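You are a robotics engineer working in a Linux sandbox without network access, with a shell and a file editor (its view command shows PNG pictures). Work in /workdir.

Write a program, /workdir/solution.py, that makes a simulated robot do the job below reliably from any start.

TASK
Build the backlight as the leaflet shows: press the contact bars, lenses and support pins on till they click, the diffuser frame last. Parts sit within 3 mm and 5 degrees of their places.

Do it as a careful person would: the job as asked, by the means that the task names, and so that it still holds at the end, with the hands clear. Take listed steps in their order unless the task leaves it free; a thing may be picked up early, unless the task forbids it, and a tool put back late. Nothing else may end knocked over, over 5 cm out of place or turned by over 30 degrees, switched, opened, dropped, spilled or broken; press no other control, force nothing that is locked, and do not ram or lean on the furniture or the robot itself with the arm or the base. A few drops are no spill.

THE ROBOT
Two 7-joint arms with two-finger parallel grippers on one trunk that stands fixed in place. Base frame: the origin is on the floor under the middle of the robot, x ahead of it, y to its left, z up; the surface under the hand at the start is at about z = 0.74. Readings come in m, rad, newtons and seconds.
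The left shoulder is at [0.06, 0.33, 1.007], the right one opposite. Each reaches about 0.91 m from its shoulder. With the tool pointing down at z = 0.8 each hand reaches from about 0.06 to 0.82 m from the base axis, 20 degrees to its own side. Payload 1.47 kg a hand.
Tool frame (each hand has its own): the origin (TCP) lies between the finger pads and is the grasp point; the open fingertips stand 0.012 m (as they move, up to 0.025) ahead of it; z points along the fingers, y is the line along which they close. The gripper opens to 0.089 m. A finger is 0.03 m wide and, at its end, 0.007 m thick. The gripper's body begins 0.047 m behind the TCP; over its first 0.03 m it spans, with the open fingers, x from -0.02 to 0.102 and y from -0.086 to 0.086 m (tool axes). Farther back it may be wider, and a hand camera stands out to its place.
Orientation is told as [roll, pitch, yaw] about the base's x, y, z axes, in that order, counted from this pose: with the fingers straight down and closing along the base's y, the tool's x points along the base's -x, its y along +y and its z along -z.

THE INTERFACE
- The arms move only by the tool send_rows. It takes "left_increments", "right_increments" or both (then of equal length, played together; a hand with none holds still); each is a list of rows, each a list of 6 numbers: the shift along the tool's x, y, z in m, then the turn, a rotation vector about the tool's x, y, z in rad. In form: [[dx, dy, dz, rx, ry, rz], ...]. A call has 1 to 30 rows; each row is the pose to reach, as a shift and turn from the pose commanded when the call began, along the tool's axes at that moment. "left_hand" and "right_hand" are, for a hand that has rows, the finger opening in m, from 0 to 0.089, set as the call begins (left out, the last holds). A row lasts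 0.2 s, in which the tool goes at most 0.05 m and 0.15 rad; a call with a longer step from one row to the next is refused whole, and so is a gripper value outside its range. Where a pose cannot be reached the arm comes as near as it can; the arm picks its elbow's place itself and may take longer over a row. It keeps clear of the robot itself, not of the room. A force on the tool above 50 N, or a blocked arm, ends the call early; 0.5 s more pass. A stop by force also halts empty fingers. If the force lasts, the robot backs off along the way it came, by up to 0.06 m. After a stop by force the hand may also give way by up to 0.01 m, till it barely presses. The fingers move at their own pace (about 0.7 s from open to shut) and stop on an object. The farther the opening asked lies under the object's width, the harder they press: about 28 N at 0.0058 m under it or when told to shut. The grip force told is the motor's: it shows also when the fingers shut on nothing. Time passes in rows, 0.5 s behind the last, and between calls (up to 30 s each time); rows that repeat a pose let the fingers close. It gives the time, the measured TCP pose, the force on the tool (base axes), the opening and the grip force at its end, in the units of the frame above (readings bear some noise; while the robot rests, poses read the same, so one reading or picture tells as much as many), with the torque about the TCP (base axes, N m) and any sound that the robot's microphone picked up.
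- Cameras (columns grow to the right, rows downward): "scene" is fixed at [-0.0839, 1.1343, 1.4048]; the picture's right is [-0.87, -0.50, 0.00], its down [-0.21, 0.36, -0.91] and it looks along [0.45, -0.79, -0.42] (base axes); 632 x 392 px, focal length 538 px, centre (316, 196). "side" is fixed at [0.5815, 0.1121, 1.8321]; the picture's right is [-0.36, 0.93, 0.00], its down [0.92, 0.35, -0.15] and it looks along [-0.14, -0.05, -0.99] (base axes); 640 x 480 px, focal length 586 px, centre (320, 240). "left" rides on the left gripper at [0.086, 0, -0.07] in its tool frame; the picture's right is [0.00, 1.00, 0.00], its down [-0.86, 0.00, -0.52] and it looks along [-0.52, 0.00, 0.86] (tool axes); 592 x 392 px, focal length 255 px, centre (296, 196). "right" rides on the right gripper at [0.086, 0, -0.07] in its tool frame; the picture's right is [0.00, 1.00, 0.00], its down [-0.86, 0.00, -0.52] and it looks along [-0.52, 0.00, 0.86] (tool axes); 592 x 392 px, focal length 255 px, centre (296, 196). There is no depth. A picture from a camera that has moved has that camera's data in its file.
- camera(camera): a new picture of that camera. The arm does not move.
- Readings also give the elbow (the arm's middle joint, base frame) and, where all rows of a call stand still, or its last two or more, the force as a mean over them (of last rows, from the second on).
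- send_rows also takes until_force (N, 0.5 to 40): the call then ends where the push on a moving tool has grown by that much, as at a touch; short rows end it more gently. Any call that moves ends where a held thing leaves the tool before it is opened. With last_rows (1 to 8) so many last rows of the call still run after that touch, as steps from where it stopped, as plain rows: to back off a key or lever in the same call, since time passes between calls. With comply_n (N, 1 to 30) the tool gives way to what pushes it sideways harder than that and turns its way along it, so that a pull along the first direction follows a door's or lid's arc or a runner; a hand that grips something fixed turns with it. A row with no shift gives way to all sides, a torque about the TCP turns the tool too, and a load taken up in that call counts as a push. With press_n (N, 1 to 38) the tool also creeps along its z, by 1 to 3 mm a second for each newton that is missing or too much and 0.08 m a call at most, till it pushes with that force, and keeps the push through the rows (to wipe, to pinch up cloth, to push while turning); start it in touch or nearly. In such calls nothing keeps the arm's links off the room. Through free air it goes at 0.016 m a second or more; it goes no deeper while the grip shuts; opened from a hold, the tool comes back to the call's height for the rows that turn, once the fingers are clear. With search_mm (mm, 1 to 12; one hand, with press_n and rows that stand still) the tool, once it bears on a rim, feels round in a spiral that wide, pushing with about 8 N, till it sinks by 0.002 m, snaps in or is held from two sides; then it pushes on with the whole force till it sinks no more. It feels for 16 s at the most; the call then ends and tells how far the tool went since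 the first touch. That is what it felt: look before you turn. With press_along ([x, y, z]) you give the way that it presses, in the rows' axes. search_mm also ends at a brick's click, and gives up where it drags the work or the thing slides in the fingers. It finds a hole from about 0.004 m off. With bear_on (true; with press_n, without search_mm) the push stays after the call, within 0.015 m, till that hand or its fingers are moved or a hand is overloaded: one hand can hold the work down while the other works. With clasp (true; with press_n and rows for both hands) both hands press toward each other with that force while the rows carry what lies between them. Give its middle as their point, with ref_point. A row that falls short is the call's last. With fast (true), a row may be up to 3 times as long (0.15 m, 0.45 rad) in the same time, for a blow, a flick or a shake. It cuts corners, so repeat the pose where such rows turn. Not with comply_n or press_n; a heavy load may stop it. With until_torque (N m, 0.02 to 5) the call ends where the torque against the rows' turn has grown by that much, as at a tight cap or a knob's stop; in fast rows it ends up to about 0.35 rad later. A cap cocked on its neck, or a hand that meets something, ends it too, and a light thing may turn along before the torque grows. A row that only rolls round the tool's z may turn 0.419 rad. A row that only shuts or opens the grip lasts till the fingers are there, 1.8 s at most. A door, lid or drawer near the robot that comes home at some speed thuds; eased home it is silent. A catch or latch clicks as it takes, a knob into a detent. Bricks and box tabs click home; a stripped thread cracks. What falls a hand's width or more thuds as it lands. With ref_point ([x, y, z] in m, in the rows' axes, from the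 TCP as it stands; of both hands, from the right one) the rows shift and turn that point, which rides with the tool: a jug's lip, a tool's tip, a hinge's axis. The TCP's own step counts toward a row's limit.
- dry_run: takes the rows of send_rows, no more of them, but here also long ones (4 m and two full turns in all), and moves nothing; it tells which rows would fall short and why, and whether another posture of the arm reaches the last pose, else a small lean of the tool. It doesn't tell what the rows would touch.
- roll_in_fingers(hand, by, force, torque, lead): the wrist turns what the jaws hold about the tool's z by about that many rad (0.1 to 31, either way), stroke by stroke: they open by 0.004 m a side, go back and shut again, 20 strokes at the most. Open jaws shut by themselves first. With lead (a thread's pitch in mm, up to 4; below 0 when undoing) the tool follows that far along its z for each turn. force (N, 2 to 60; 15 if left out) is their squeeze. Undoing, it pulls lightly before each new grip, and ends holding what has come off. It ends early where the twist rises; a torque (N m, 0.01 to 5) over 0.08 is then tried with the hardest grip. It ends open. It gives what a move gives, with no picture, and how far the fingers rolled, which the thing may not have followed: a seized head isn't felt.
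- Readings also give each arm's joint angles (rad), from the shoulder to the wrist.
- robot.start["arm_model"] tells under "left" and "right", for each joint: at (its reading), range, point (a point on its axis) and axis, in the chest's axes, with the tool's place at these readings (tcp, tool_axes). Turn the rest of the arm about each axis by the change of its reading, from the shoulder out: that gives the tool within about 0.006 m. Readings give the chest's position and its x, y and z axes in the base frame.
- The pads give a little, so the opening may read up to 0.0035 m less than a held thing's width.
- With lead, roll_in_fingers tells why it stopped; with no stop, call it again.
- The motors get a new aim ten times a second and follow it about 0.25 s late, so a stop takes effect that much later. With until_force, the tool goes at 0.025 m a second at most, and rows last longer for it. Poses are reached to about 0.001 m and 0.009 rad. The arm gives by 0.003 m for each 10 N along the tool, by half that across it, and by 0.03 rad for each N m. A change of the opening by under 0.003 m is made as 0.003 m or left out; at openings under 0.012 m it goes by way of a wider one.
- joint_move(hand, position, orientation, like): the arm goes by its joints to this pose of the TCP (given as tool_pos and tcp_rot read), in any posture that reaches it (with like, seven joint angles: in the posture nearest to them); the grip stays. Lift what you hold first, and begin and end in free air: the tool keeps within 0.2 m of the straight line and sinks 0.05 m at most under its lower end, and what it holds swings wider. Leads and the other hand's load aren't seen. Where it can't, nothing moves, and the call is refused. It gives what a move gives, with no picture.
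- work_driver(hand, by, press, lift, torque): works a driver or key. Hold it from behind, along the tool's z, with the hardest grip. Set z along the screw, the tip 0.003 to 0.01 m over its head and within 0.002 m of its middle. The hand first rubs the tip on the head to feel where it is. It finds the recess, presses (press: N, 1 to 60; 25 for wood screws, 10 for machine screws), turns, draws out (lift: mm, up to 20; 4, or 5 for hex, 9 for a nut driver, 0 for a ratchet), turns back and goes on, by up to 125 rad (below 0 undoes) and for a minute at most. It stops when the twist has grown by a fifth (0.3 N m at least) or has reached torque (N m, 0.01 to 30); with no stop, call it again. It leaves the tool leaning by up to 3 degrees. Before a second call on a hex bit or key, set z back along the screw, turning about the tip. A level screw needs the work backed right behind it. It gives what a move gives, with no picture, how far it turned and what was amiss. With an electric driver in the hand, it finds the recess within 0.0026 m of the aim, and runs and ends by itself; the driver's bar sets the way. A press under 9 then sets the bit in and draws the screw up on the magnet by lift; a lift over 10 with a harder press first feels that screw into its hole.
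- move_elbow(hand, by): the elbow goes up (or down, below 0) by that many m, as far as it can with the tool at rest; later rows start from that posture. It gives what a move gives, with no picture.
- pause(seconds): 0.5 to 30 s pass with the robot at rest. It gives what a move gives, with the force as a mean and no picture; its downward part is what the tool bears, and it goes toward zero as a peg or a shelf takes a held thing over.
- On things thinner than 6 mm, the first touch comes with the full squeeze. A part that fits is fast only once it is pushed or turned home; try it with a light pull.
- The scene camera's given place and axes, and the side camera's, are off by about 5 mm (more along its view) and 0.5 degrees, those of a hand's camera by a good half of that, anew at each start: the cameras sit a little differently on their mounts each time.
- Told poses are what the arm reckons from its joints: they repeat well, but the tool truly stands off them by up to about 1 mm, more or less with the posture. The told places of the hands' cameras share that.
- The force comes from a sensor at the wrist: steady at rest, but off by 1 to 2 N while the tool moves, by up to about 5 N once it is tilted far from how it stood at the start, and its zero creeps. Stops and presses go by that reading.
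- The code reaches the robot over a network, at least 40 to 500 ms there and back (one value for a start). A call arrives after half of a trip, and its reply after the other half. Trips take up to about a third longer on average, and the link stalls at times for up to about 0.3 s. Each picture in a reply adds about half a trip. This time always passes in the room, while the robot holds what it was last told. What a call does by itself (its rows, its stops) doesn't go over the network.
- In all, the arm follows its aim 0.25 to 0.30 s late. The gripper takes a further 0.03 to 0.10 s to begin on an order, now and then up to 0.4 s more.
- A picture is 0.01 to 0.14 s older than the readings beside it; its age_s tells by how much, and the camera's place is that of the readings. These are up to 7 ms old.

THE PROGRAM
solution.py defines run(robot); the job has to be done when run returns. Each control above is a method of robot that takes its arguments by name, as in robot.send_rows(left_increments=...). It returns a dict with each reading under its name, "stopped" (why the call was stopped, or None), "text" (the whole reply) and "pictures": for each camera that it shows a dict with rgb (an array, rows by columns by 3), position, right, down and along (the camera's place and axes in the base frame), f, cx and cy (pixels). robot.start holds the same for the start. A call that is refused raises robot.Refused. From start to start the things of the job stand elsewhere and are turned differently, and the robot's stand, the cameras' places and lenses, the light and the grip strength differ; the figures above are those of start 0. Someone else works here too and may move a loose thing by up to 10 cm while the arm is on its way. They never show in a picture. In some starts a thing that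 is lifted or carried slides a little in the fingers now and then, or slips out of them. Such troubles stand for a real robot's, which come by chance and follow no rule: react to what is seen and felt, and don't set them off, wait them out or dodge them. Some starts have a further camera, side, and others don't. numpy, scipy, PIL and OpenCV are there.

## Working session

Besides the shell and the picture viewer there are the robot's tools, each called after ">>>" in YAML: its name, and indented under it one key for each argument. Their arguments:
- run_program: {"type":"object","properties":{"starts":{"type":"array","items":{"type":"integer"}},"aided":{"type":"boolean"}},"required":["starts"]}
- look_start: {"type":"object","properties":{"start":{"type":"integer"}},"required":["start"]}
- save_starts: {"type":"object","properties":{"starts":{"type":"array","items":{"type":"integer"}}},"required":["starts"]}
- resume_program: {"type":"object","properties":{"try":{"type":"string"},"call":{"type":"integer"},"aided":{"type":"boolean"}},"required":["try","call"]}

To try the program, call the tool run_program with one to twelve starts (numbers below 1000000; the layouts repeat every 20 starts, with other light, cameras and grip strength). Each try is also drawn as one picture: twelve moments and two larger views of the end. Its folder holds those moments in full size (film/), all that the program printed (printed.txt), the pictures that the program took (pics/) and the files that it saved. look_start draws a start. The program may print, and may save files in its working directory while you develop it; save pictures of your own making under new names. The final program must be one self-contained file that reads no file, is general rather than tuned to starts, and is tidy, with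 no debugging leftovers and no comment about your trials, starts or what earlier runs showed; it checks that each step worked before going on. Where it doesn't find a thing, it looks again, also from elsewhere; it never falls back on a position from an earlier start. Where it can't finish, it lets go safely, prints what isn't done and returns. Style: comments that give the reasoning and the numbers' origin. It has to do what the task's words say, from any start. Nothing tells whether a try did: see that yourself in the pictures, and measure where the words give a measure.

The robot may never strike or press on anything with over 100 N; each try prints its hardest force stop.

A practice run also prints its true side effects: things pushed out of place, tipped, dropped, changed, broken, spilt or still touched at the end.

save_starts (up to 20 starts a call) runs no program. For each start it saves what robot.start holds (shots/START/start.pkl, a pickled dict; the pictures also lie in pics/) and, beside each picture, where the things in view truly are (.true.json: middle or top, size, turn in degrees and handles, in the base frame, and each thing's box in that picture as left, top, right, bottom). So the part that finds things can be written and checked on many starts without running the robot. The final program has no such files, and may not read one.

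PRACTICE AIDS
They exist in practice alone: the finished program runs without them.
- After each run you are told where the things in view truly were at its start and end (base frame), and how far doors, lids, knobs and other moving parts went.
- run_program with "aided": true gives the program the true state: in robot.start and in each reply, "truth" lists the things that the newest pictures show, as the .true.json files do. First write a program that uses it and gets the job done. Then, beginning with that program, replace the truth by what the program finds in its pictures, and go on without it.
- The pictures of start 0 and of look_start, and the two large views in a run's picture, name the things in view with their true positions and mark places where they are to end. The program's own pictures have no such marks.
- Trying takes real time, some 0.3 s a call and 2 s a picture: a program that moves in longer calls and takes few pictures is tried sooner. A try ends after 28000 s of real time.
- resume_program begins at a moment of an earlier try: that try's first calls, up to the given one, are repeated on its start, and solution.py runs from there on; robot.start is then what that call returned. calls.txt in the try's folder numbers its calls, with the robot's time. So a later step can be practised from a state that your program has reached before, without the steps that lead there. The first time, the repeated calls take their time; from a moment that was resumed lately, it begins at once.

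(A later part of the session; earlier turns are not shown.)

>>> run_program:
  starts: [300,301,302,303,304,305,306,307,308,309]

```text
start 300: the program ran to its end; ended at 886 s after 503 calls; force stops 0; side effects: none; picture: runs/032_start300/film.png
truly, at the start (base frame, m): led strip middle [0.406, 0.055, 0.761], turned -90.0 degrees; led strip middle [0.454, 0.055, 0.761], turned -90.0 degrees; led lens middle [0.573, -0.145, 0.754], turned -90.0 degrees; led lens middle [0.573, -0.2, 0.754], turned -90.0 degrees; led lens middle [0.702, -0.208, 0.744], turned 15.0 degrees; led lens middle [0.459, -0.13, 0.754], turned 9.0 degrees; led lens middle [0.424, -0.24, 0.754], turned 147.0 degrees; led lens middle [0.628, -0.255, 0.754], turned -90.0 degrees; support pin middle [0.503, -0.16, 0.759], turned -90.0 degrees; contact bar middle [0.43, 0.375, 0.755], turned -90.0 degrees; support pin middle [0.665, -0.278, 0.757], turned 21.0 degrees; contact bar middle [0.43, 0.305, 0.755], turned -90.0 degrees; diffuser frame middle [0.583, 0.343, 0.761], turned -90.0 degrees; backlight work board middle [0.528, 0.075, 0.766], turned -90.0 degrees; backlight pan middle [0.573, 0.055, 0.764], turned -90.0 degrees; backlight leaflet middle [0.824, 0.046, 0.873], turned -84.0 degrees
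truly, at the end (base frame, m): led strip middle [0.54, 0.054, 0.762], turned -90.0 degrees; led strip middle [0.606, 0.054, 0.762], turned -90.0 degrees; led lens middle [0.606, 0.102, 0.766], turned -30.0 degrees; led lens middle [0.54, 0.054, 0.766], turned -60.0 degrees; led lens middle [0.54, 0.006, 0.766], turned 45.0 degrees; led lens middle [0.606, 0.006, 0.766], turned 9.0 degrees; led lens middle [0.54, 0.102, 0.766], turned 177.0 degrees; led lens middle [0.606, 0.054, 0.766], turned -60.0 degrees; support pin middle [0.573, 0.078, 0.769], turned -91.0 degrees; contact bar middle [0.573, -0.029, 0.767], turned -90.0 degrees; support pin middle [0.573, 0.03, 0.769], turned -87.0 degrees; contact bar middle [0.573, 0.137, 0.767], turned -90.0 degrees; diffuser frame middle [0.573, 0.054, 0.781], turned -90.0 degrees
[503 p79 886s] The backlight is built.

start 301: the program ran to its end; ended at 1032 s after 505 calls; force stops 0; side effects: none; picture: runs/032_start301/film.png
truly, at the start (base frame, m): led strip middle [0.306, 0.005, 0.761], turned -90.0 degrees; led strip middle [0.354, 0.005, 0.761], turned -90.0 degrees; led lens middle [0.473, -0.195, 0.754], turned -90.0 degrees; led lens middle [0.473, -0.25, 0.754], turned -90.0 degrees; led lens middle [0.6, -0.276, 0.744], turned 52.0 degrees; led lens middle [0.352, -0.152, 0.754], turned 115.0 degrees; led lens middle [0.578, -0.389, 0.744], turned -131.0 degrees; led lens middle [0.528, -0.305, 0.754], turned -90.0 degrees; support pin middle [0.403, -0.21, 0.759], turned -90.0 degrees; contact bar middle [0.356, 0.399, 0.755], turned -81.0 degrees; support pin middle [0.314, -0.274, 0.757], turned 68.0 degrees; contact bar middle [0.329, 0.232, 0.755], turned 98.0 degrees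; diffuser frame middle [0.504, 0.341, 0.761], turned -91.0 degrees; backlight pan middle [0.473, 0.005, 0.764], turned -90.0 degrees; backlight work board middle [0.428, 0.025, 0.766], turned -90.0 degrees; backlight leaflet middle [0.726, 0.032, 0.873], turned -87.0 degrees
truly, at the end (base frame, m): led strip middle [0.439, 0.004, 0.762], turned -90.0 degrees; led strip middle [0.505, 0.004, 0.762], turned -90.0 degrees; led lens middle [0.505, 0.052, 0.766], turned -75.0 degrees; led lens middle [0.505, -0.044, 0.766], turned -75.0 degrees; led lens middle [0.439, -0.044, 0.766], turned 82.0 degrees; led lens middle [0.439, 0.052, 0.766], turned 129.0 degrees; led lens middle [0.439, 0.004, 0.766], turned -105.0 degrees; led lens middle [0.505, 0.004, 0.766], turned -60.0 degrees; contact bar middle [0.473, -0.079, 0.767], turned -90.0 degrees; support pin middle [0.473, -0.02, 0.769], turned -80.0 degrees; contact bar middle [0.472, 0.087, 0.767], turned 90.0 degrees; diffuser frame middle [0.473, 0.004, 0.781], turned -90.0 degrees
[505 p79 1032s] The backlight is built.

start 302: the program ran to its end; ended at 826 s after 476 calls; force stops 0; side effects: none; picture: runs/032_start302/film.png
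truly, at the start (base frame, m): led strip middle [0.356, -0.045, 0.761], turned -90.0 degrees; led strip middle [0.404, -0.045, 0.761], turned -90.0 degrees; led lens middle [0.523, -0.245, 0.754], turned -90.0 degrees; led lens middle [0.523, -0.3, 0.754], turned -90.0 degrees; led lens middle [0.724, -0.373, 0.744], turned 62.0 degrees; led lens middle [0.377, -0.177, 0.754], turned 36.0 degrees; led lens middle [0.337, -0.286, 0.754], turned -161.0 degrees; led lens middle [0.578, -0.355, 0.754], turned -90.0 degrees; support pin middle [0.453, -0.26, 0.759], turned -90.0 degrees; contact bar middle [0.38, 0.275, 0.755], turned -90.0 degrees; support pin middle [0.605, -0.457, 0.747], turned 60.0 degrees; contact bar middle [0.35, 0.163, 0.755], turned -90.0 degrees; diffuser frame middle [0.533, 0.243, 0.761], turned -90.0 degrees; backlight work board middle [0.478, -0.025, 0.766], turned -90.0 degrees; backlight pan middle [0.523, -0.045, 0.764], turned -90.0 degrees; backlight leaflet middle [0.778, -0.017, 0.873], turned -88.0 degrees
truly, at the end (base frame, m): led strip middle [0.49, -0.046, 0.762], turned -90.0 degrees; led strip middle [0.556, -0.046, 0.762], turned -90.0 degrees; led lens middle [0.556, 0.002, 0.766], turned -60.0 degrees; led lens middle [0.556, -0.094, 0.766], turned -76.0 degrees; led lens middle [0.49, -0.094, 0.766], turned 85.0 degrees; led lens middle [0.49, -0.046, 0.766], turned 50.0 degrees; led lens middle [0.556, -0.046, 0.766], turned -135.0 degrees; led lens middle [0.49, 0.002, 0.766], turned -60.0 degrees; support pin middle [0.523, -0.022, 0.769], turned -90.0 degrees; contact bar middle [0.523, -0.129, 0.767], turned -90.0 degrees; support pin middle [0.523, -0.07, 0.769], turned 60.0 degrees; diffuser frame middle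 [0.523, -0.046, 0.781], turned -90.0 degrees
[201 p35 352s] Setback: the lens is no longer where it was.
[476 p71 826s] The backlight is built.

start 303: the program ran to its end; ended at 830 s after 454 calls; force stops 0; side effects: none; picture: runs/032_start303/film.png
truly, at the start (base frame, m): led strip middle [0.306, -0.095, 0.761], turned -90.0 degrees; led strip middle [0.354, -0.095, 0.761], turned -90.0 degrees; led lens middle [0.473, -0.295, 0.754], turned -90.0 degrees; led lens middle [0.473, -0.35, 0.754], turned -90.0 degrees; led lens middle [0.563, -0.351, 0.754], turned 89.0 degrees; led lens middle [0.317, -0.316, 0.754], turned 131.0 degrees; led lens middle [0.563, -0.469, 0.754], turned -27.0 degrees; led lens middle [0.528, -0.405, 0.754], turned -90.0 degrees; support pin middle [0.403, -0.31, 0.759], turned -90.0 degrees; contact bar middle [0.33, 0.225, 0.755], turned -90.0 degrees; support pin middle [0.434, -0.338, 0.757], turned 39.0 degrees; contact bar middle [0.33, 0.155, 0.755], turned -90.0 degrees; diffuser frame middle [0.483, 0.193, 0.761], turned -90.0 degrees; backlight work board middle [0.428, -0.075, 0.766], turned -90.0 degrees; backlight pan middle [0.473, -0.095, 0.764], turned -90.0 degrees; backlight leaflet middle [0.737, -0.059, 0.873], turned -84.0 degrees
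truly, at the end (base frame, m): led strip middle [0.439, -0.096, 0.762], turned -90.0 degrees; led strip middle [0.505, -0.096, 0.762], turned -90.0 degrees; led lens middle [0.505, -0.048, 0.766], turned -60.0 degrees; led lens middle [0.439, -0.144, 0.766], turned -60.0 degrees; led lens middle [0.505, -0.096, 0.766], turned 119.0 degrees; led lens middle [0.505, -0.144, 0.766], turned 146.0 degrees; led lens middle [0.439, -0.096, 0.766], turned 33.0 degrees; led lens middle [0.439, -0.048, 0.766], turned -60.0 degrees; support pin middle [0.472, -0.072, 0.769], turned -90.0 degrees; contact bar middle [0.472, -0.179, 0.767], turned -90.0 degrees; support pin middle [0.472, -0.12, 0.769], turned -94.0 degrees; contact bar middle [0.472, -0.013, 0.767], turned -90.0 degrees; diffuser frame middle [0.472, -0.096, 0.781], turned -90.0 degrees; backlight pan middle [0.472, -0.096, 0.764], turned -90.0 degrees; backlight work board middle [0.428, -0.075, 0.766], turned -90.0 degrees
[454 p69 830s] The backlight is built.

start 304: the program ran to its end; ended at 909 s after 470 calls; force stops 0; side effects: none; picture: runs/032_start304/film.png
truly, at the start (base frame, m): led strip middle [0.306, -0.045, 0.761], turned -90.0 degrees; led strip middle [0.354, -0.045, 0.761], turned -90.0 degrees; led lens middle [0.473, -0.245, 0.754], turned -90.0 degrees; led lens middle [0.473, -0.3, 0.754], turned -90.0 degrees; led lens middle [0.569, -0.413, 0.754], turned -175.0 degrees; led lens middle [0.479, -0.193, 0.754], turned -107.0 degrees; led lens middle [0.561, -0.304, 0.754], turned -84.0 degrees; led lens middle [0.528, -0.355, 0.754], turned -90.0 degrees; support pin middle [0.403, -0.26, 0.759], turned -90.0 degrees; contact bar middle [0.33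, 0.275, 0.755], turned -90.0 degrees; support pin middle [0.28, -0.282, 0.757], turned -176.0 degrees; contact bar middle [0.33, 0.205, 0.755], turned -90.0 degrees; diffuser frame middle [0.483, 0.243, 0.761], turned -90.0 degrees; backlight work board middle [0.428, -0.025, 0.766], turned -90.0 degrees; backlight pan middle [0.473, -0.045, 0.764], turned -90.0 degrees; backlight leaflet middle [0.741, 0.048, 0.873], turned -81.0 degrees
truly, at the end (base frame, m): led strip middle [0.439, -0.046, 0.762], turned -90.0 degrees; led strip middle [0.505, -0.046, 0.762], turned -90.0 degrees; led lens middle [0.505, -0.046, 0.766], turned -75.0 degrees; led lens middle [0.505, 0.002, 0.766], turned -60.0 degrees; led lens middle [0.439, 0.002, 0.766], turned -84.0 degrees; led lens middle [0.439, -0.046, 0.766], turned -91.0 degrees; led lens middle [0.505, -0.094, 0.766], turned -114.0 degrees; led lens middle [0.439, -0.094, 0.766], turned -60.0 degrees; support pin middle [0.473, -0.021, 0.769], turned -91.0 degrees; contact bar middle [0.473, -0.128, 0.767], turned -90.0 degrees; support pin middle [0.473, -0.069, 0.769], turned -66.0 degrees; contact bar middle [0.473, 0.038, 0.767], turned -90.0 degrees; diffuser frame middle [0.473, -0.045, 0.781], turned -90.0 degrees
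[470 p70 909s] The backlight is built.

start 305: the program ran to its end; ended at 895 s after 499 calls; force stops 0; side effects: none; picture: runs/032_start305/film.png
truly, at the start (base frame, m): led strip middle [0.306, -0.145, 0.761], turned -90.0 degrees; led strip middle [0.354, -0.145, 0.761], turned -90.0 degrees; led lens middle [0.473, -0.345, 0.754], turned -90.0 degrees; led lens middle [0.473, -0.4, 0.754], turned -90.0 degrees; led lens middle [0.303, -0.382, 0.754], turned -163.0 degrees; led lens middle [0.43, -0.322, 0.754], turned -108.0 degrees; led lens middle [0.528, -0.455, 0.754], turned -90.0 degrees; support pin middle [0.403, -0.36, 0.759], turned -90.0 degrees; contact bar middle [0.33, 0.175, 0.755], turned -90.0 degrees; support pin middle [0.563, -0.388, 0.757], turned -124.0 degrees; contact bar middle [0.33, 0.105, 0.755], turned -90.0 degrees; diffuser frame middle [0.483, 0.143, 0.761], turned -90.0 degrees; backlight work board middle [0.428, -0.125, 0.766], turned -90.0 degrees; backlight pan middle [0.473, -0.145, 0.764], turned -90.0 degrees; backlight leaflet middle [0.727, -0.155, 0.873], turned -94.0 degrees
truly, at the end (base frame, m): led strip middle [0.439, -0.146, 0.762], turned -90.0 degrees; led strip middle [0.505, -0.146, 0.762], turned -90.0 degrees; led lens middle [0.505, -0.194, 0.766], turned -75.0 degrees; led lens middle [0.505, -0.098, 0.766], turned -60.0 degrees; led lens middle [0.439, -0.146, 0.766], turned -118.0 degrees; led lens middle [0.505, -0.146, 0.766], turned -93.0 degrees; led lens middle [0.439, -0.098, 0.766], turned -60.0 degrees; support pin middle [0.473, -0.122, 0.769], turned -31.0 degrees; contact bar middle [0.473, -0.229, 0.767], turned -90.0 degrees; support pin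 middle [0.473, -0.17, 0.769], turned -93.0 degrees; contact bar middle [0.473, -0.063, 0.767], turned -90.0 degrees; diffuser frame middle [0.473, -0.146, 0.781], turned -90.0 degrees; backlight pan middle [0.473, -0.146, 0.764], turned -90.0 degrees; backlight work board middle [0.428, -0.125, 0.766], turned -90.0 degrees
[499 p75 895s] The backlight is built.

start 306: the program ran to its end; ended at 981 s after 524 calls; force stops 0; side effects: none; picture: runs/032_start306/film.png
truly, at the start (base frame, m): led strip middle [0.456, -0.145, 0.761], turned -90.0 degrees; led strip middle [0.504, -0.145, 0.761], turned -90.0 degrees; led lens middle [0.623, -0.345, 0.754], turned -90.0 degrees; led lens middle [0.623, -0.4, 0.754], turned -90.0 degrees; led lens middle [0.751, -0.525, 0.744], turned -76.0 degrees; led lens middle [0.65, -0.308, 0.754], turned 144.0 degrees; led lens middle [0.752, -0.461, 0.744], turned -33.0 degrees; led lens middle [0.678, -0.455, 0.754], turned -90.0 degrees; support pin middle [0.553, -0.36, 0.759], turned -90.0 degrees; contact bar middle [0.48, 0.175, 0.755], turned -90.0 degrees; support pin middle [0.709, -0.44, 0.757], turned -161.0 degrees; contact bar middle [0.48, 0.105, 0.755], turned -90.0 degrees; diffuser frame middle [0.633, 0.143, 0.761], turned -90.0 degrees; backlight work board middle [0.578, -0.125, 0.766], turned -90.0 degrees; backlight pan middle [0.623, -0.145, 0.764], turned -90.0 degrees
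truly, at the end (base frame, m): led strip middle [0.59, -0.146, 0.762], turned -90.0 degrees; led strip middle [0.656, -0.146, 0.762], turned -90.0 degrees; led lens middle [0.656, -0.098, 0.766], turned -60.0 degrees; led lens middle [0.59, -0.098, 0.766], turned -60.0 degrees; led lens middle [0.59, -0.146, 0.766], turned -45.0 degrees; led lens middle [0.656, -0.194, 0.766], turned 159.0 degrees; led lens middle [0.59, -0.194, 0.766], turned -2.0 degrees; led lens middle [0.656, -0.146, 0.766], turned -60.0 degrees; support pin middle [0.623, -0.122, 0.769], turned -90.0 degrees; contact bar middle [0.623, -0.063, 0.767], turned -90.0 degrees; support pin middle [0.623, -0.17, 0.769], turned 109.0 degrees; contact bar middle [0.623, -0.229, 0.767], turned -90.0 degrees; diffuser frame middle [0.623, -0.146, 0.781], turned -90.0 degrees
[125 p25 250s] Setback: the contact bar is no longer where it was.
[328 p55 606s] Setback: no grip fits the lens where it lies.
[336 p57 622s] Setback: no grip fits the lens where it lies.
[524 p81 981s] The backlight is built.

start 307: the program ran to its end; ended at 1329 s after 768 calls; force stops 0; side effects: none; picture: runs/032_start307/film.png
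truly, at the start (base frame, m): led strip middle [0.456, 0.005, 0.761], turned -90.0 degrees; led strip middle [0.504, 0.005, 0.761], turned -90.0 degrees; led lens middle [0.623, -0.195, 0.754], turned -90.0 degrees; led lens middle [0.623, -0.25, 0.754], turned -90.0 degrees; led lens middle [0.714, -0.293, 0.754], turned -102.0 degrees; led lens middle [0.458, -0.22, 0.754], turned 94.0 degrees; led lens middle [0.462, -0.257, 0.754], turned 27.0 degrees; led lens middle [0.678, -0.305, 0.754], turned -90.0 degrees; support pin middle [0.553, -0.21, 0.759], turned -90.0 degrees; contact bar middle [0.48, 0.325, 0.755], turned -90.0 degrees; support pin middle [0.503, -0.28, 0.757], turned -63.0 degrees; contact bar middle [0.481, 0.224, 0.755], turned -91.0 degrees; diffuser frame middle [0.633, 0.293, 0.761], turned -90.0 degrees; backlight work board middle [0.578, 0.025, 0.766], turned -90.0 degrees; backlight pan middle [0.623, 0.005, 0.764], turned -90.0 degrees
truly, at the end (base frame, m): led strip middle [0.591, 0.005, 0.762], turned -90.0 degrees; led strip middle [0.656, 0.004, 0.762], turned -90.0 degrees; led lens middle [0.656, 0.004, 0.766], turned -59.0 degrees; led lens middle [0.656, -0.044, 0.766], turned -84.0 degrees; led lens middle [0.591, -0.043, 0.766], turned -88.0 degrees; led lens middle [0.591, 0.053, 0.766], turned 109.0 degrees; led lens middle [0.656, 0.052, 0.766], turned 57.0 degrees; led lens middle [0.591, 0.005, 0.766], turned -60.0 degrees; support pin middle [0.624, 0.029, 0.769], turned -90.0 degrees; contact bar middle [0.624, -0.078, 0.767], turned -90.0 degrees; support pin middle [0.624, -0.019, 0.769], turned -171.0 degrees; contact bar middle [0.624, 0.088, 0.767], turned -89.0 degrees; diffuser frame middle [0.624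, 0.005, 0.781], turned -90.0 degrees
[170 p30 302s] Setback: the right arm was stopped in row 6 (right hand): the held thing left the tool; the com
[209 p38 370s] Setback: the fingers closed to 0.0 mm on the lens.
[333 p55 585s] Setback: the right arm was stopped in row 4 (right hand): the held thing left the tool; the com
[598 p110 1057s] Setback: the right arm was stopped in row 7 (right hand): the held thing left the tool; the c
[768 p133 1329s] The backlight is built.

start 308: the program ran to its end; ended at 822 s after 478 calls; force stops 0; side effects: none; picture: runs/032_start308/film.png
truly, at the start (base frame, m): led strip middle [0.456, -0.095, 0.761], turned -90.0 degrees; led strip middle [0.504, -0.095, 0.761], turned -90.0 degrees; led lens middle [0.623, -0.295, 0.754], turned -90.0 degrees; led lens middle [0.623, -0.35, 0.754], turned -90.0 degrees; led lens middle [0.475, -0.35, 0.754], turned 108.0 degrees; led lens middle [0.757, -0.184, 0.744], turned -26.0 degrees; led lens middle [0.678, -0.35, 0.754], turned -90.0 degrees; led lens middle [0.678, -0.405, 0.754], turned -90.0 degrees; support pin middle [0.553, -0.31, 0.759], turned -90.0 degrees; contact bar middle [0.48, 0.225, 0.755], turned -90.0 degrees; support pin middle [0.466, -0.411, 0.757], turned -158.0 degrees; contact bar middle [0.483, 0.124, 0.755], turned 99.0 degrees; diffuser frame middle [0.633, 0.193, 0.761], turned -90.0 degrees; backlight work board middle [0.578, -0.075, 0.766], turned -90.0 degrees; backlight pan middle [0.623, -0.095, 0.764], turned -90.0 degrees
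truly, at the end (base frame, m): led strip middle [0.59, -0.096, 0.762], turned -90.0 degrees; led strip middle [0.656, -0.096, 0.762], turned -90.0 degrees; led lens middle [0.59, -0.144, 0.766], turned -75.0 degrees; led lens middle [0.656, -0.048, 0.766], turned -35.0 degrees; led lens middle [0.59, -0.096, 0.766], turned 138.0 degrees; led lens middle [0.656, -0.144, 0.766], turned -101.0 degrees; led lens middle [0.656, -0.096, 0.766], turned -60.0 degrees; led lens middle [0.59, -0.048, 0.766], turned -60.0 degrees; support pin middle [0.623, -0.072, 0.769], turned -89.0 degrees; contact bar middle [0.623, -0.179, 0.767], turned -90.0 degrees; contact bar middle [0.623, -0.013, 0.767], turned 90.0 degrees; diffuser frame middle [0.623, -0.096, 0.781], turned -90.0 degrees
[373 p59 642s] Setback: no grip fits the support pin where it lies.
[478 p71 822s] The backlight is built.

start 309: the program ran to its end; ended at 1031 s after 586 calls; force stops 0; side effects: none; picture: runs/032_start309/film.png
truly, at the start (base frame, m): led strip middle [0.406, 0.005, 0.761], turned -90.0 degrees; led strip middle [0.454, 0.005, 0.761], turned -90.0 degrees; led lens middle [0.573, -0.195, 0.754], turned -90.0 degrees; led lens middle [0.573, -0.25, 0.754], turned -90.0 degrees; led lens middle [0.573, -0.305, 0.754], turned -90.0 degrees; led lens middle [0.715, -0.103, 0.744], turned 176.0 degrees; led lens middle [0.66, -0.253, 0.754], turned -11.0 degrees; led lens middle [0.628, -0.305, 0.754], turned -90.0 degrees; support pin middle [0.503, -0.21, 0.759], turned -90.0 degrees; contact bar middle [0.424, 0.399, 0.755], turned -100.0 degrees; support pin middle [0.399, -0.283, 0.757], turned -152.0 degrees; contact bar middle [0.43, 0.255,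 0.755], turned -90.0 degrees; diffuser frame middle [0.583, 0.293, 0.761], turned -90.0 degrees; backlight work board middle [0.528, 0.025, 0.766], turned -90.0 degrees; backlight pan middle [0.573, 0.005, 0.764], turned -90.0 degrees
truly, at the end (base frame, m): led strip middle [0.54, 0.005, 0.762], turned -90.0 degrees; led strip middle [0.606, 0.005, 0.762], turned -90.0 degrees; led lens middle [0.606, 0.005, 0.766], turned -75.0 degrees; led lens middle [0.54, 0.053, 0.766], turned -60.0 degrees; led lens middle [0.54, 0.005, 0.766], turned -60.0 degrees; led lens middle [0.606, 0.053, 0.766], turned -84.0 degrees; led lens middle [0.54, -0.043, 0.766], turned -101.0 degrees; led lens middle [0.606, -0.043, 0.766], turned -60.0 degrees; support pin middle [0.573, 0.03, 0.769], turned -91.0 degrees; contact bar middle [0.573, -0.077, 0.767], turned -90.0 degrees; support pin middle [0.573, -0.018, 0.769], turned 69.0 degrees; contact bar middle [0.573, 0.089, 0.767], turned -90.0 degrees; diffuser frame middle [0.573, 0.006, 0.781], turned -90.0 degrees
[423 p64 744s] Setback: no grip fits the support pin where it lies.
[430 p66 756s] Setback: no grip fits the support pin where it lies.
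[586 p84 1031s] The backlight is built.
```

```bash
cd /workdir; ls runs/032_start301; head -c 700 runs/032_start301/calls.txt; echo; for d in runs/032_*; do echo "$d snaps $(grep -c 'heard:.*snap' $d/log.txt) pops $(grep -c 'heard:.*pop' $d/log.txt) other: $(grep -o 'heard: [a-z, ]*' $d/log.txt | grep -v snap | sort | uniq -c | tr '\n' ' ') $(tail -1 $d/log.txt | grep -o '} .*')"; done; ls runs/032_start301/pics | tail -8; grep -n "frame\|SEATED" runs/032_start301/log.txt | tail -6 | cut -c1-160
```

```text
calls.txt
film
film.png
log.txt
pics
printed.txt
rec.pkl
solution.py
1 2.1 s joint_move
2 5.2 s joint_move
3 7.7 s joint_move
4 9.2 s send_rows
5 9.5 s camera
6 12.9 s joint_move
7 15.2 s send_rows
8 15.6 s camera
9 18.6 s joint_move
10 20.1 s send_rows
11 20.5 s camera
12 23.5 s joint_move
13 25.0 s send_rows
14 25.4 s camera
15 28.0 s joint_move
16 29.6 s send_rows
17 29.9 s camera
18 40.7 s joint_move
19 42.2 s send_rows
20 45.4 s joint_move
21 47.7 s send_rows
22 48.0 s camera
23 51.1 s joint_move
24 52.6 s send_rows
25 53.0 s camera
26 56.0 s joint_move
27 57.5 s send_rows
28 57.8 s camera
29 60.5 s joint_move
30 62.0 s send_rows
31 62.4 s camera
32 92.8 s joint_move
33 94.3 s send_rows
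34 94.6 s camera
35 97.7 s joint_move
36 99.2 s send_rows
37 99.6 s 
runs/032_start300 snaps 11 pops 0 other:  } 143
runs/032_start301 snaps 11 pops 0 other:  } 160
runs/032_start302 snaps 11 pops 0 other:  } 128
runs/032_start303 snaps 11 pops 0 other:  } 123
runs/032_start304 snaps 11 pops 0 other:  } 129
runs/032_start305 snaps 11 pops 0 other:  } 147
runs/032_start306 snaps 11 pops 0 other:  } 150
runs/032_start307 snaps 11 pops 0 other:  } 273
runs/032_start308 snaps 11 pops 0 other:  } 127
runs/032_start309 snaps 11 pops 0 other:  } 154
519_left.json
519_left.png
522_left.json
522_left.png
526_left.json
526_left.png
534_left.json
534_left.png
106:[364 p60 750s] SEATED lens [438.9, -44.4, 766.6] t0 h0.1 
116:[398 p64 815s] SEATED pin [471.9, 27.6, 764.5] t0 h0.1 
133:[453 p71 924s] SEATED pin [471.7, -20.4, 764.7] t0 h0.1 
138:[471 p76 961s] confirm frame [504.5, 341.4, 761.1] t0 h-1.1 -> frame [504.1, 341.5, 761.2] t0 h-1.1 s0.84 
140:[478 p78 974s]   refit True frame [504.2, 341.5, 761.3] t0 h-1.1 
151:[502 p79 1026s] SEATED frame [472.5, 4.1, 781.2] t0 h0.2 
```

View /workdir/runs/032_start301/film.png

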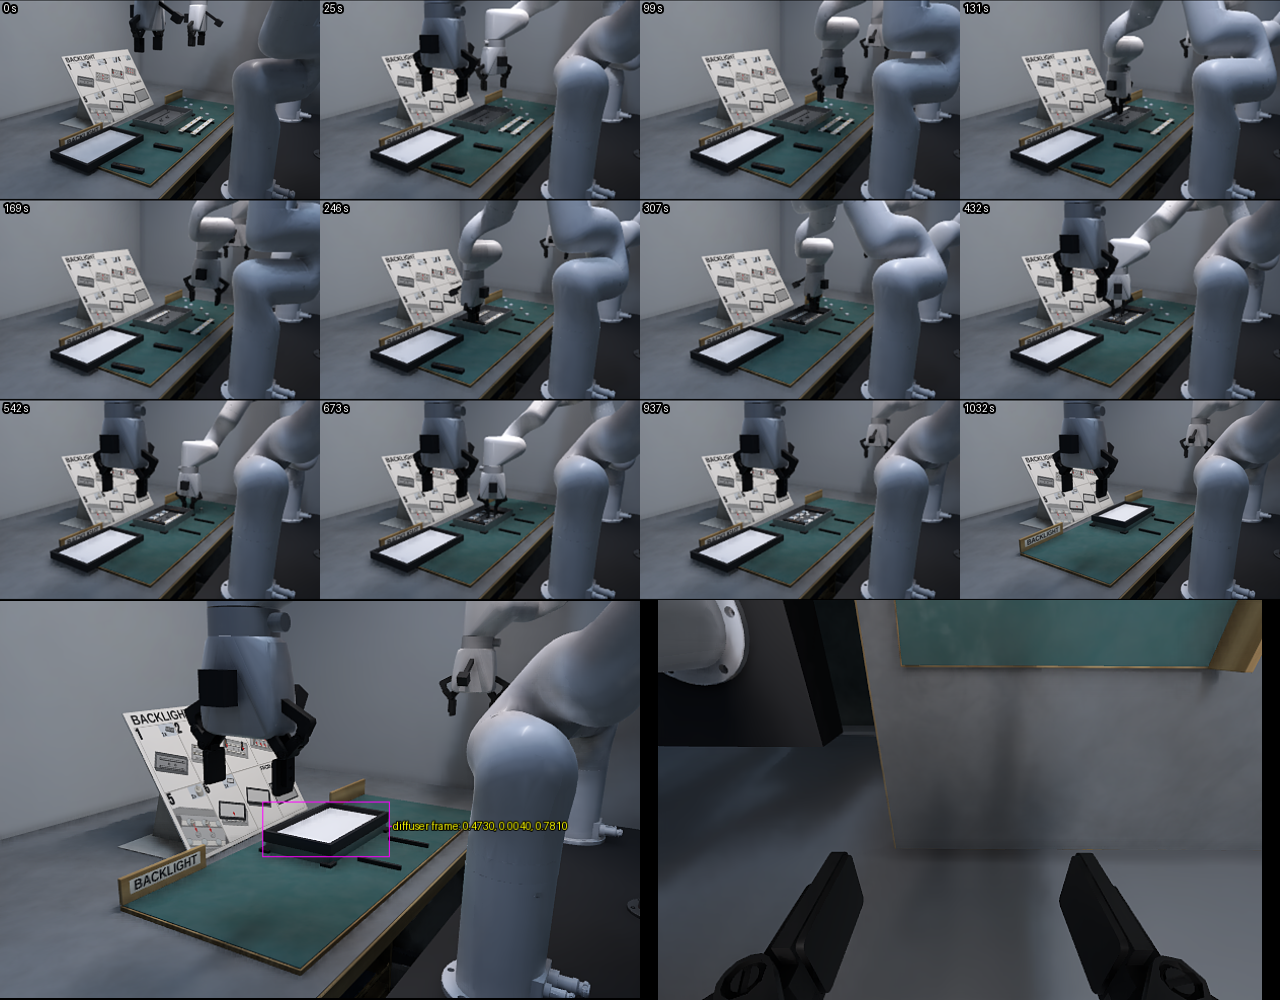

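```bash
cd /workdir; cat > dev/pans.py <<'EOF'
import sys,glob,cv2,numpy as np
ims=[]
for d in sorted(glob.glob(f'/workdir/runs/{sys.argv[1]}_*')):
    p=sorted(glob.glob(d+'/pics/*.png'),key=lambda s:int(s.split('/')[-1].split('_')[0]))[-3]
    im=cv2.imread(p); im=cv2.resize(im[:,60:-60],None,fx=.85,fy=.85,interpolation=cv2.INTER_AREA)
    im=np.clip(255*(im/255.)**.75,0,255).astype(np.uint8)
    cv2.putText(im,d.split('start')[-1]+' '+p.split('/')[-1],(4,14),0,.5,(0,255,255),1); ims.append(im)
while len(ims)%4: ims.append(ims[0]*0)
cv2.imwrite('/workdir/pics/m.png',np.vstack([np.hstack(ims[i:i+4]) for i in range(0,len(ims),4)]))
EOF
python dev/pans.py 032; grep -v "lower from\|held s\|picked\|touch \[" runs/032_start307/log.txt | sed -n 22,120p | cut -c1-170
```

```text
[144 p27 259s]     send_rows {'press_n': 21} heard: snap [622.5, -78.2, 790.6] [-1.9, 0.9, 20.7]
[148 p27 266s] SEATED bar [622.5, -77.8, 770.3] t0 h89.9 
[156 p29 274s] confirm lens [623.3, -194.0, 756.4] t0 h0.0 -> lens [622.3, -196.1, 757.2] t0 h0.0 s0.75 
[162 p29 291s]   plan right seat [0, 0] open27 grip [622.0, -196.0, 779.0] yaw-255 lean0 release [656.0, 53.0, 791.0] yaw-240 lean0
[163 p30 291s]   refit True lens [623.3, -196.4, 757.2] t0 h0.0 
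[170 p30 302s]     send_rows  stopped in row 6 (right hand): the held thing left the tool; the commanded pose is now the measured one [716.5, -139.8, 823.7] [-0.7, 0.2, -
[170 p30 302s] Setback: the right arm was stopped in row 6 (right hand): the held thing left the tool; the commanded pose is now the measured one.
[175 p31 308s] look_over True pin[552,-209] lens[458,-219] lens[622,-251] lens[462,-257] lens[678,-305] lens[714,-293] pin[680,-163]
[182 p33 320s] confirm lens [713.7, -293.1, 757.1] t0 h0.0 -> None 
[190 p35 332s] confirm lens [679.9, -164.9, 757.3] t0 h0.0 -> lens [679.4, -161.1, 755.4] t0 h0.0 s0.90 
[198 p37 346s] confirm lens [679.4, -161.1, 755.4] t0 h0.0 -> lens [679.7, -161.2, 755.4] t0 h0.0 s0.80 
[202 p37 360s]   plan right relay [3, 4, 12] open27 grip [680.0, -168.0, 780.0] yaw90 lean12 release [466.0, 30.0, 782.0] yaw-240 lean12
[203 p38 360s]   refit True lens [679.5, -161.0, 755.4] t0 h0.0 
[209 p38 370s] Setback: the fingers closed to 0.0 mm on the lens.
[217 p40 380s] confirm lens [461.7, -257.0, 757.2] t0 h0.0 -> lens [462.1, -257.1, 755.6] t0 h0.0 s0.84 
[221 p40 391s]   plan right relay [3, 4, 12] open27 grip [468.0, -254.0, 780.0] yaw-150 lean12 release [466.0, 11.0, 782.0] yaw-120 lean12
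[222 p41 391s]   refit True lens [461.9, -257.2, 755.6] t0 h0.0 
[240 p43 418s] confirm lens [462.9, 5.1, 755.2] t0 h30.2 -> lens [463.0, 5.5, 755.3] t0 h0.0 s0.89 
[244 p43 434s]   plan right relay [-3, 4, -12] open27 grip [457.0, 4.0, 780.0] yaw-165 lean-12 release [491.0, -115.0, 782.0] yaw-180 lean-12
[245 p44 434s]   refit True lens [463.2, 5.5, 755.3] t0 h0.0 
[265 p46 463s] confirm lens [497.3, -114.5, 755.1] t0 h-15.1 -> lens [499.1, -114.8, 757.9] t0 h0.0 s0.60 
[271 p46 479s]   plan left seat [0, 0] open27 grip [499.0, -115.0, 780.0] yaw90 lean0 release [656.0, 53.0, 791.0] yaw-255 lean0
[272 p47 479s]   refit True lens [497.4, -115.3, 757.9] t0 h0.0 
[282 p48 497s]     send_rows {'press_n': 21} heard: snap [655.1, 52.9, 790.8] [-2.2, 1.1, 21.0]
[286 p48 504s] SEATED lens [654.6, 53.6, 768.9] t0 h-0.2 
[294 p50 513s] confirm lens [616.2, -159.6, 757.3] t0 h0.0 -> lens [618.7, -157.0, 757.5] t0 h0.0 s0.70 
[300 p50 533s]   plan right seat [0, 0] open27 grip [619.0, -157.0, 779.0] yaw-255 lean0 release [654.0, 6.0, 791.0] yaw-240 lean0
[301 p51 533s]   refit True lens [619.6, -157.6, 757.5] t0 h0.0 
[311 p52 551s]     send_rows {'press_n': 21} heard: snap [656.1, 4.8, 790.3] [-2.0, -1.8, 20.7]
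[315 p52 557s] SEATED lens [655.2, 5.9, 767.0] t0 h0.1 
[323 p54 567s] confirm lens [622.1, -251.2, 756.4] t0 h0.0 -> lens [622.8, -249.8, 754.7] t0 h0.0 s0.69 
[327 p54 577s]   plan right seat [0, 0] open27 grip [623.0, -250.0, 777.0] yaw-270 lean0 release [655.0, -42.0, 789.0] yaw-255 lean0
[328 p55 577s]   refit True lens [622.8, -249.5, 754.6] t0 h0.0 
[333 p55 585s]     send_rows  stopped in row 4 (right hand): the held thing left the tool; the commanded pose is now the measured one [622.9, -249.8, 815.9] [-0.7, 0.1, 0
[333 p55 585s] Setback: the right arm was stopped in row 4 (right hand): the held thing left the tool; the commanded pose is now the measured one.
[338 p56 591s] look_over True pin[502,-276] lens[622,-246]
[341 p57 597s] look_over True 
[348 p59 607s] confirm lens [622.0, -245.8, 755.0] t0 h0.0 -> lens [623.4, -249.8, 755.0] t0 h0.0 s0.67 
[356 p61 621s] confirm lens [623.4, -249.8, 755.0] t0 h0.0 -> lens [623.4, -249.7, 755.0] t0 h0.0 s0.68 
[360 p61 631s]   plan right seat [0, 0] open27 grip [623.0, -250.0, 777.0] yaw-270 lean0 release [655.0, -42.0, 789.0] yaw-255 lean0
[361 p62 631s]   refit True lens [623.6, -249.8, 755.0] t0 h0.0 
[371 p63 650s]     send_rows {'press_n': 21} heard: snap [655.4, -42.0, 787.8] [-2.8, -0.1, 20.6]
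[375 p63 657s] SEATED lens [654.8, -41.9, 766.5] t0 h-0.0 
[383 p65 667s] confirm lens [457.9, -218.9, 756.3] t0 h0.0 -> lens [457.9, -220.2, 755.3] t0 h0.0 s0.76 
[387 p65 677s]   plan right seat [0, 0] open27 grip [458.0, -220.0, 777.0] yaw90 lean0 release [589.0, 54.0, 788.0] yaw-255 lean0
[388 p66 677s]   refit True lens [457.9, -220.1, 755.3] t0 h0.0 
[402 p67 698s]     send_rows {'press_n': 21} heard: snap [589.3, 54.6, 788.7] [-1.9, -1.2, 20.1]
[406 p67 705s] SEATED lens [588.9, 54.3, 766.4] t0 h0.2 
[414 p69 715s] confirm lens [678.2, -305.0, 757.2] t0 h0.0 -> lens [677.8, -304.6, 754.7] t0 h0.0 s0.72 
[418 p69 724s]   plan right seat [0, 0] open27 grip [678.0, -305.0, 776.0] yaw-255 lean0 release [589.0, 6.0, 788.0] yaw-225 lean0
[419 p70 724s]   refit True lens [677.9, -304.6, 754.7] t0 h0.0 
[433 p71 746s]     send_rows {'press_n': 21} heard: snap [589.3, 5.6, 787.6] [-2.3, -1.0, 20.2]
[437 p71 753s] SEATED lens [589.1, 5.8, 766.5] t0 h0.1 
[445 p73 762s] confirm pin [552.3, -208.7, 756.5] t0 h0.0 -> pin [553.0, -209.8, 754.9] t0 h0.0 s0.77 
[453 p75 777s] confirm pin [502.1, -275.8, 759.9] t90 h-59.2 -> pin [502.8, -274.0, 757.7] t90 h-64.0 s0.61 
[459 p76 791s] look_over True pin[553,-210] pin[503,-274] frame[637,297]
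[462 p77 798s] look_over True 
[462 p77 798s] look_over False 
[469 p79 808s] confirm pin [595.4, -57.2, 769.5] t90 h92.7 -> None 
[473 p80 821s] look_over True 
[476 p81 826s] look_over True 
[476 p81 826s] look_over False 
[483 p83 837s] confirm pin [571.7, -80.6, 760.4] t90 h89.8 -> None 
[487 p84 847s] look_over True 
[490 p85 852s] look_over True 
[490 p85 852s] look_over False 
[497 p87 862s] confirm pin [728.5, -43.8, 758.2] t126 h-178.3 -> None 
[497 p87 862s] look_over False 
[505 p89 878s] confirm pin [743.0, 37.9, 746.9] t90 h-0.6 -> None 
[505 p89 878s] look_over False 
[513 p91 892s] confirm pin [590.3, -47.6, 766.2] t0 h0.0 -> None 
[513 p91 892s] look_over False 
[521 p93 907s] confirm lens [515.1, -60.8, 761.3] t57 h-90.9 -> None 
[521 p93 907s] look_over False 
[529 p95 925s] confirm lens [550.4, -100.9, 760.7] t67 h178.0 -> None 
[537 p97 941s] confirm lens [695.3, -98.2, 757.1] t147 h-177.0 -> None 
[541 p98 952s] look_over True 
[546 p99 960s] look_over True 
[549 p100 965s] look_over True 
[549 p100 965s] look_over False 
[556 p102 976s] confirm pin [524.8, -110.7, 756.9] t90 h88.9 -> None 
[556 p102 976s] look_over False 
[564 p104 991s] confirm pin [717.9, -111.0, 757.0] t90 h90.7 -> None 
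[564 p104 991s] look_over False 
[574 p106 1010s] confirm pin [746.7, 201.0, 746.9] t90 h-4.3 -> None 
[574 p106 1010s] look_over False 
[580 p107 1026s] look_over True lens[715,-294]
[587 p109 1038s] confirm lens [714.8, -293.5, 754.4] t0 h0.0 -> lens [713.7, -292.9, 754.7] t0 h0.0 s0.61 
[591 p109 1047s]   plan right seat [11, 0] open27 grip [703.0, -293.0, 776.0] yaw-180 lean0 release [589.0, -31.0, 788.0] yaw-270 lean0
[592 p110 1047s]   refit True lens [713.7, -292.9, 754.7] t0 h0.0 
[598 p110 1057s]     send_rows  stopped in row 7 (right hand): the held thing left the tool; the commanded pose is now the measured one [644.6, -239.8, 831.3] [-1.1, 0.2,
[598 p110 1057s] Setback: the right arm was stopped in row 7 (right hand): the held thing left the tool; the commanded pose is now the measured one.
[602 p111 1062s] look_over True lens[680,-267]
[609 p113 1073s] confirm lens [680.3, -266.7, 754.4] t0 h0.0 -> lens [680.2, -266.5, 755.0] t0 h0.0 s0.73 
[617 p115 1086s] confirm lens [680.2, -266.5, 755.0] t0 h0.0 -> lens [680.2, -266.5, 754.8] t0 h0.0 s0.74 
[621 p115 1094s]   plan right seat [0, 0] open27 grip [680.0, -267.0, 777.0] yaw-90 lean0 release [589.0, -42.0, 788.0] yaw-60 lean0
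[622 p116 1094s]   refit True lens [680.3, -266.7, 754.7] t0 h0.0 
[633 p117 1113s]     send_rows {'press_n': 21} heard: snap [589.4, -42.5, 787.5] [-2.9, -0.5, 20.9]
[637 p117 1119s] SEATED lens [588.9, -42.6, 766.3] t0 h0.2 
```

View /workdir/pics/m.png

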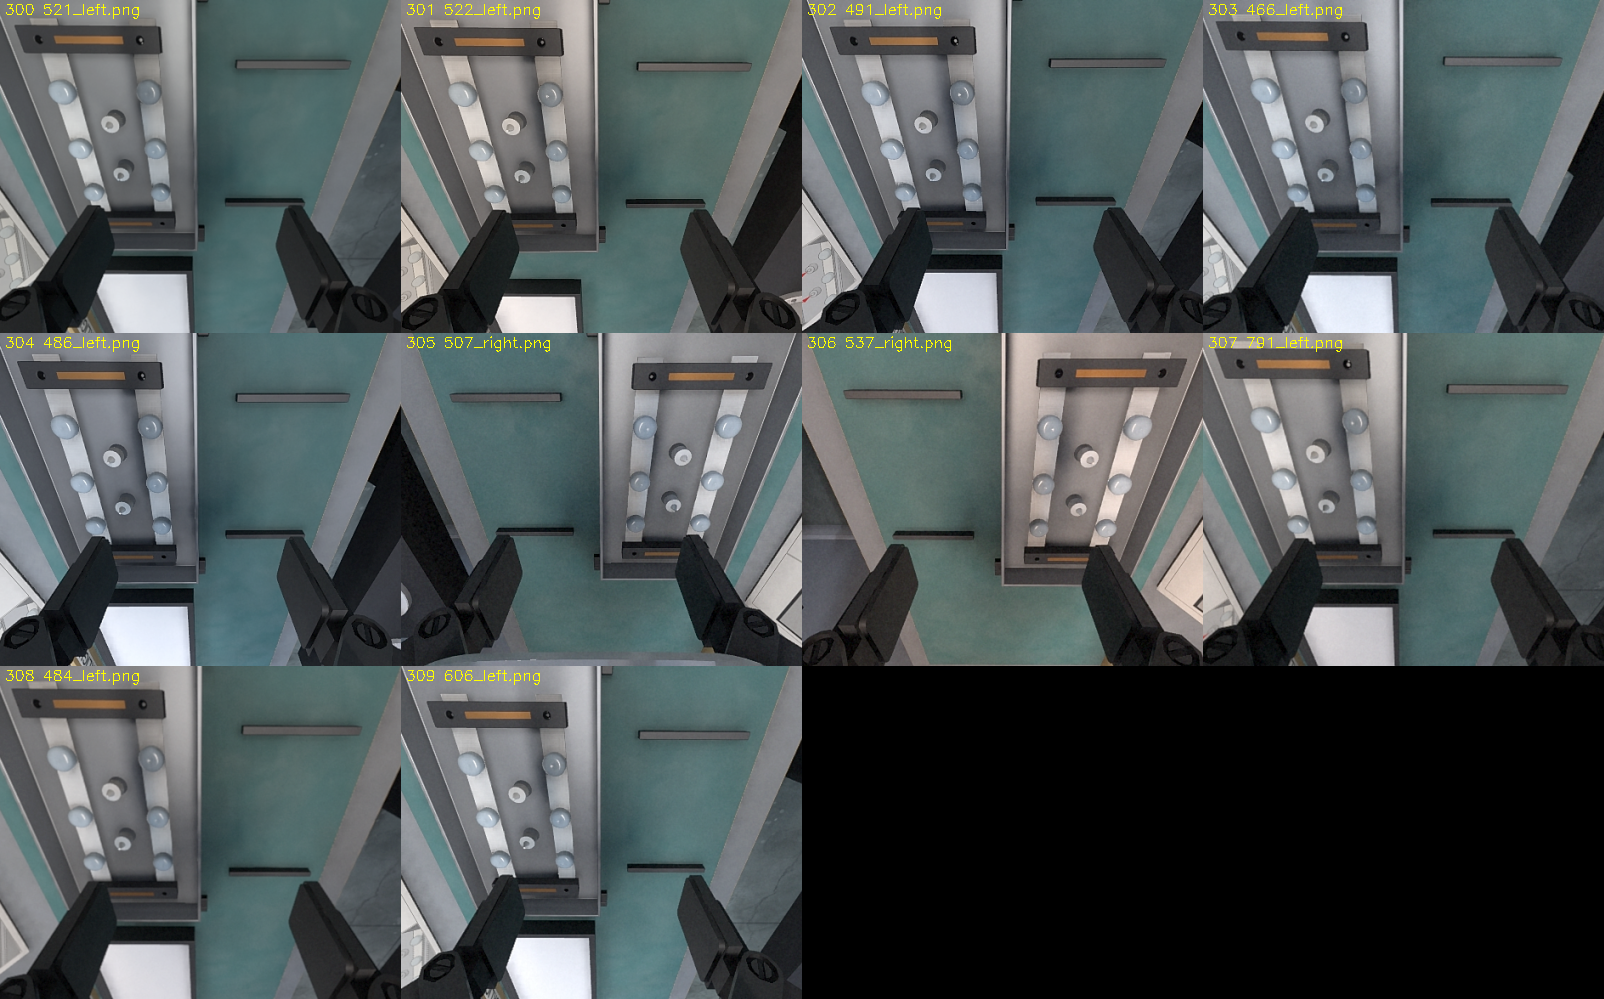

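```bash
cd /workdir; grep "calib\|held s" runs/032_start307/log.txt | cut -c1-170; for d in runs/03*; do echo -n "${d:9}: "; grep "held s" $d/log.txt | sed 's/.*pan \[[^,]*, [^,]*, \([^,]*\),.*/\1/' | sort -n | sed -n '1p;$p' | tr '\n' ' '; echo -n "; "; done
```

```text
[17 p5 24s] calib right [-0.78, 1.07, 5.09, 0.13, 0.16, -0.09] pan [623.0, 4.9, 749.7, 0.0, 0.0, -0.0] 
[31 p9 52s] calib left [-1.67, 0.79, 5.3, -0.28, -0.02, -0.0] pan [622.8, 4.7, 751.9, 0.0, 0.0, -0.1] 
[49 p13 110s]   held s0.82 [-0.3, -0.0, 20.6, -127.2, 127.2, -0.3]  pan [622.6, 4.8, 752.3, 0.0, 0.0, -0.1]
[77 p18 153s]   held s0.84 [-0.1, -0.0, 19.7, -127.3, 127.3, -0.1]  pan [623.0, 4.9, 752.1, 0.0, 0.0, -0.2]
[109 p23 202s]   held s0.68 [-0.9, 0.0, 26.7, -127.0, 126.8, -0.8]  pan [622.8, 4.6, 751.8, 0.0, 0.0, 0.0]
[141 p27 251s]   held s0.69 [-0.4, -0.1, 27.2, 126.8, 127.4, 0.4]  pan [622.7, 5.2, 752.8, 0.0, 0.0, -0.1]
[279 p48 491s]   held s0.59 [-0.7, -0.1, 26.4, -127.2, 127.4, -0.0]  pan [621.5, 5.7, 752.4, 0.0, 0.0, -0.2]
[308 p52 545s]   held s0.53 [-0.1, 0.2, 26.7, 142.6, -109.8, 0.0]  pan [622.2, 5.8, 750.5, 0.0, 0.0, 0.1]
[368 p63 644s]   held s0.85 [-0.5, 0.1, 26.5, 127.4, -127.1, 0.0]  pan [621.8, 6.1, 750.0, 0.0, 0.0, -0.0]
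[395 p67 689s]   held s0.74 [-0.0, -0.3, 26.3, -127.3, 127.3, -0.0]  pan [622.0, 6.4, 749.9, 0.0, 0.0, 0.2]
[426 p71 737s]   held s0.72 [-0.3, 0.2, 25.8, -143.0, 109.4, -0.0]  pan [622.1, 5.9, 750.0, 0.0, 0.0, 0.1]
[629 p117 1106s]   held s0.46 [0.2, -0.2, 25.7, -127.2, -127.4, -0.0]  pan [621.8, 5.5, 749.8, 0.0, 0.0, 0.2]
[657 p121 1153s]   held s0.68 [-0.6, -0.1, 27.1, 127.5, -127.0, 0.0]  pan [622.2, 6.1, 750.0, 0.0, 0.0, 0.1]
[713 p128 1241s]   held s0.65 [-0.1, -0.2, 26.9, -142.9, 109.5, 0.0]  pan [621.8, 6.3, 750.0, 0.0, 0.0, 0.1]
[748 p133 1293s]   held s0.99 [0.4, -70.3, 36.9, -127.3, 127.0, -0.0]  pan [622.2, 6.0, 751.6, 0.0, 0.0, -0.2]
[768 p133 1329s] cpu {'t': 1329, 'calibrate': 8, 'take_in': 180, 'get_ready': 35, 'confirm': 29, 'choose': 10, 'refit': 0, 'lower': 0, 'pick': 1, 'fit_held': 0, 'shows_se
start200: 748.4 750.1 ; start202: 749.3 750.6 ; start205: 749.3 750.5 ; start208: 749.9 751.0 ; start211: 749.0 750.4 ; start213: 749.9 750.7 ; start216: 748.8 750.3 ; start219: 749.3 750.4 ; start201: 749.9 750.8 ; start203: 749.6 750.7 ; start204: 749.3 750.6 ; start206: 749.4 750.4 ; start207: 749.8 750.9 ; start209: 749.3 750.8 ; start210: 749.7 750.5 ; start212: 748.9 750.5 ; start214: 748.9 750.7 ; start215: 749.3 750.6 ; start217: 748.7 750.2 ; start218: 746.5 750.3 ; start300: 749.8 751.0 ; start301: 749.8 750.6 ; start302: 749.3 750.8 ; start303: 749.4 751.6 ; start304: 750.0 751.1 ; start305: 749.6 750.7 ; start306: 749.9 750.6 ; start307: 749.8 752.8 ; start308: 749.5 750.5 ; start309: 749.3 750.6 ; 
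```

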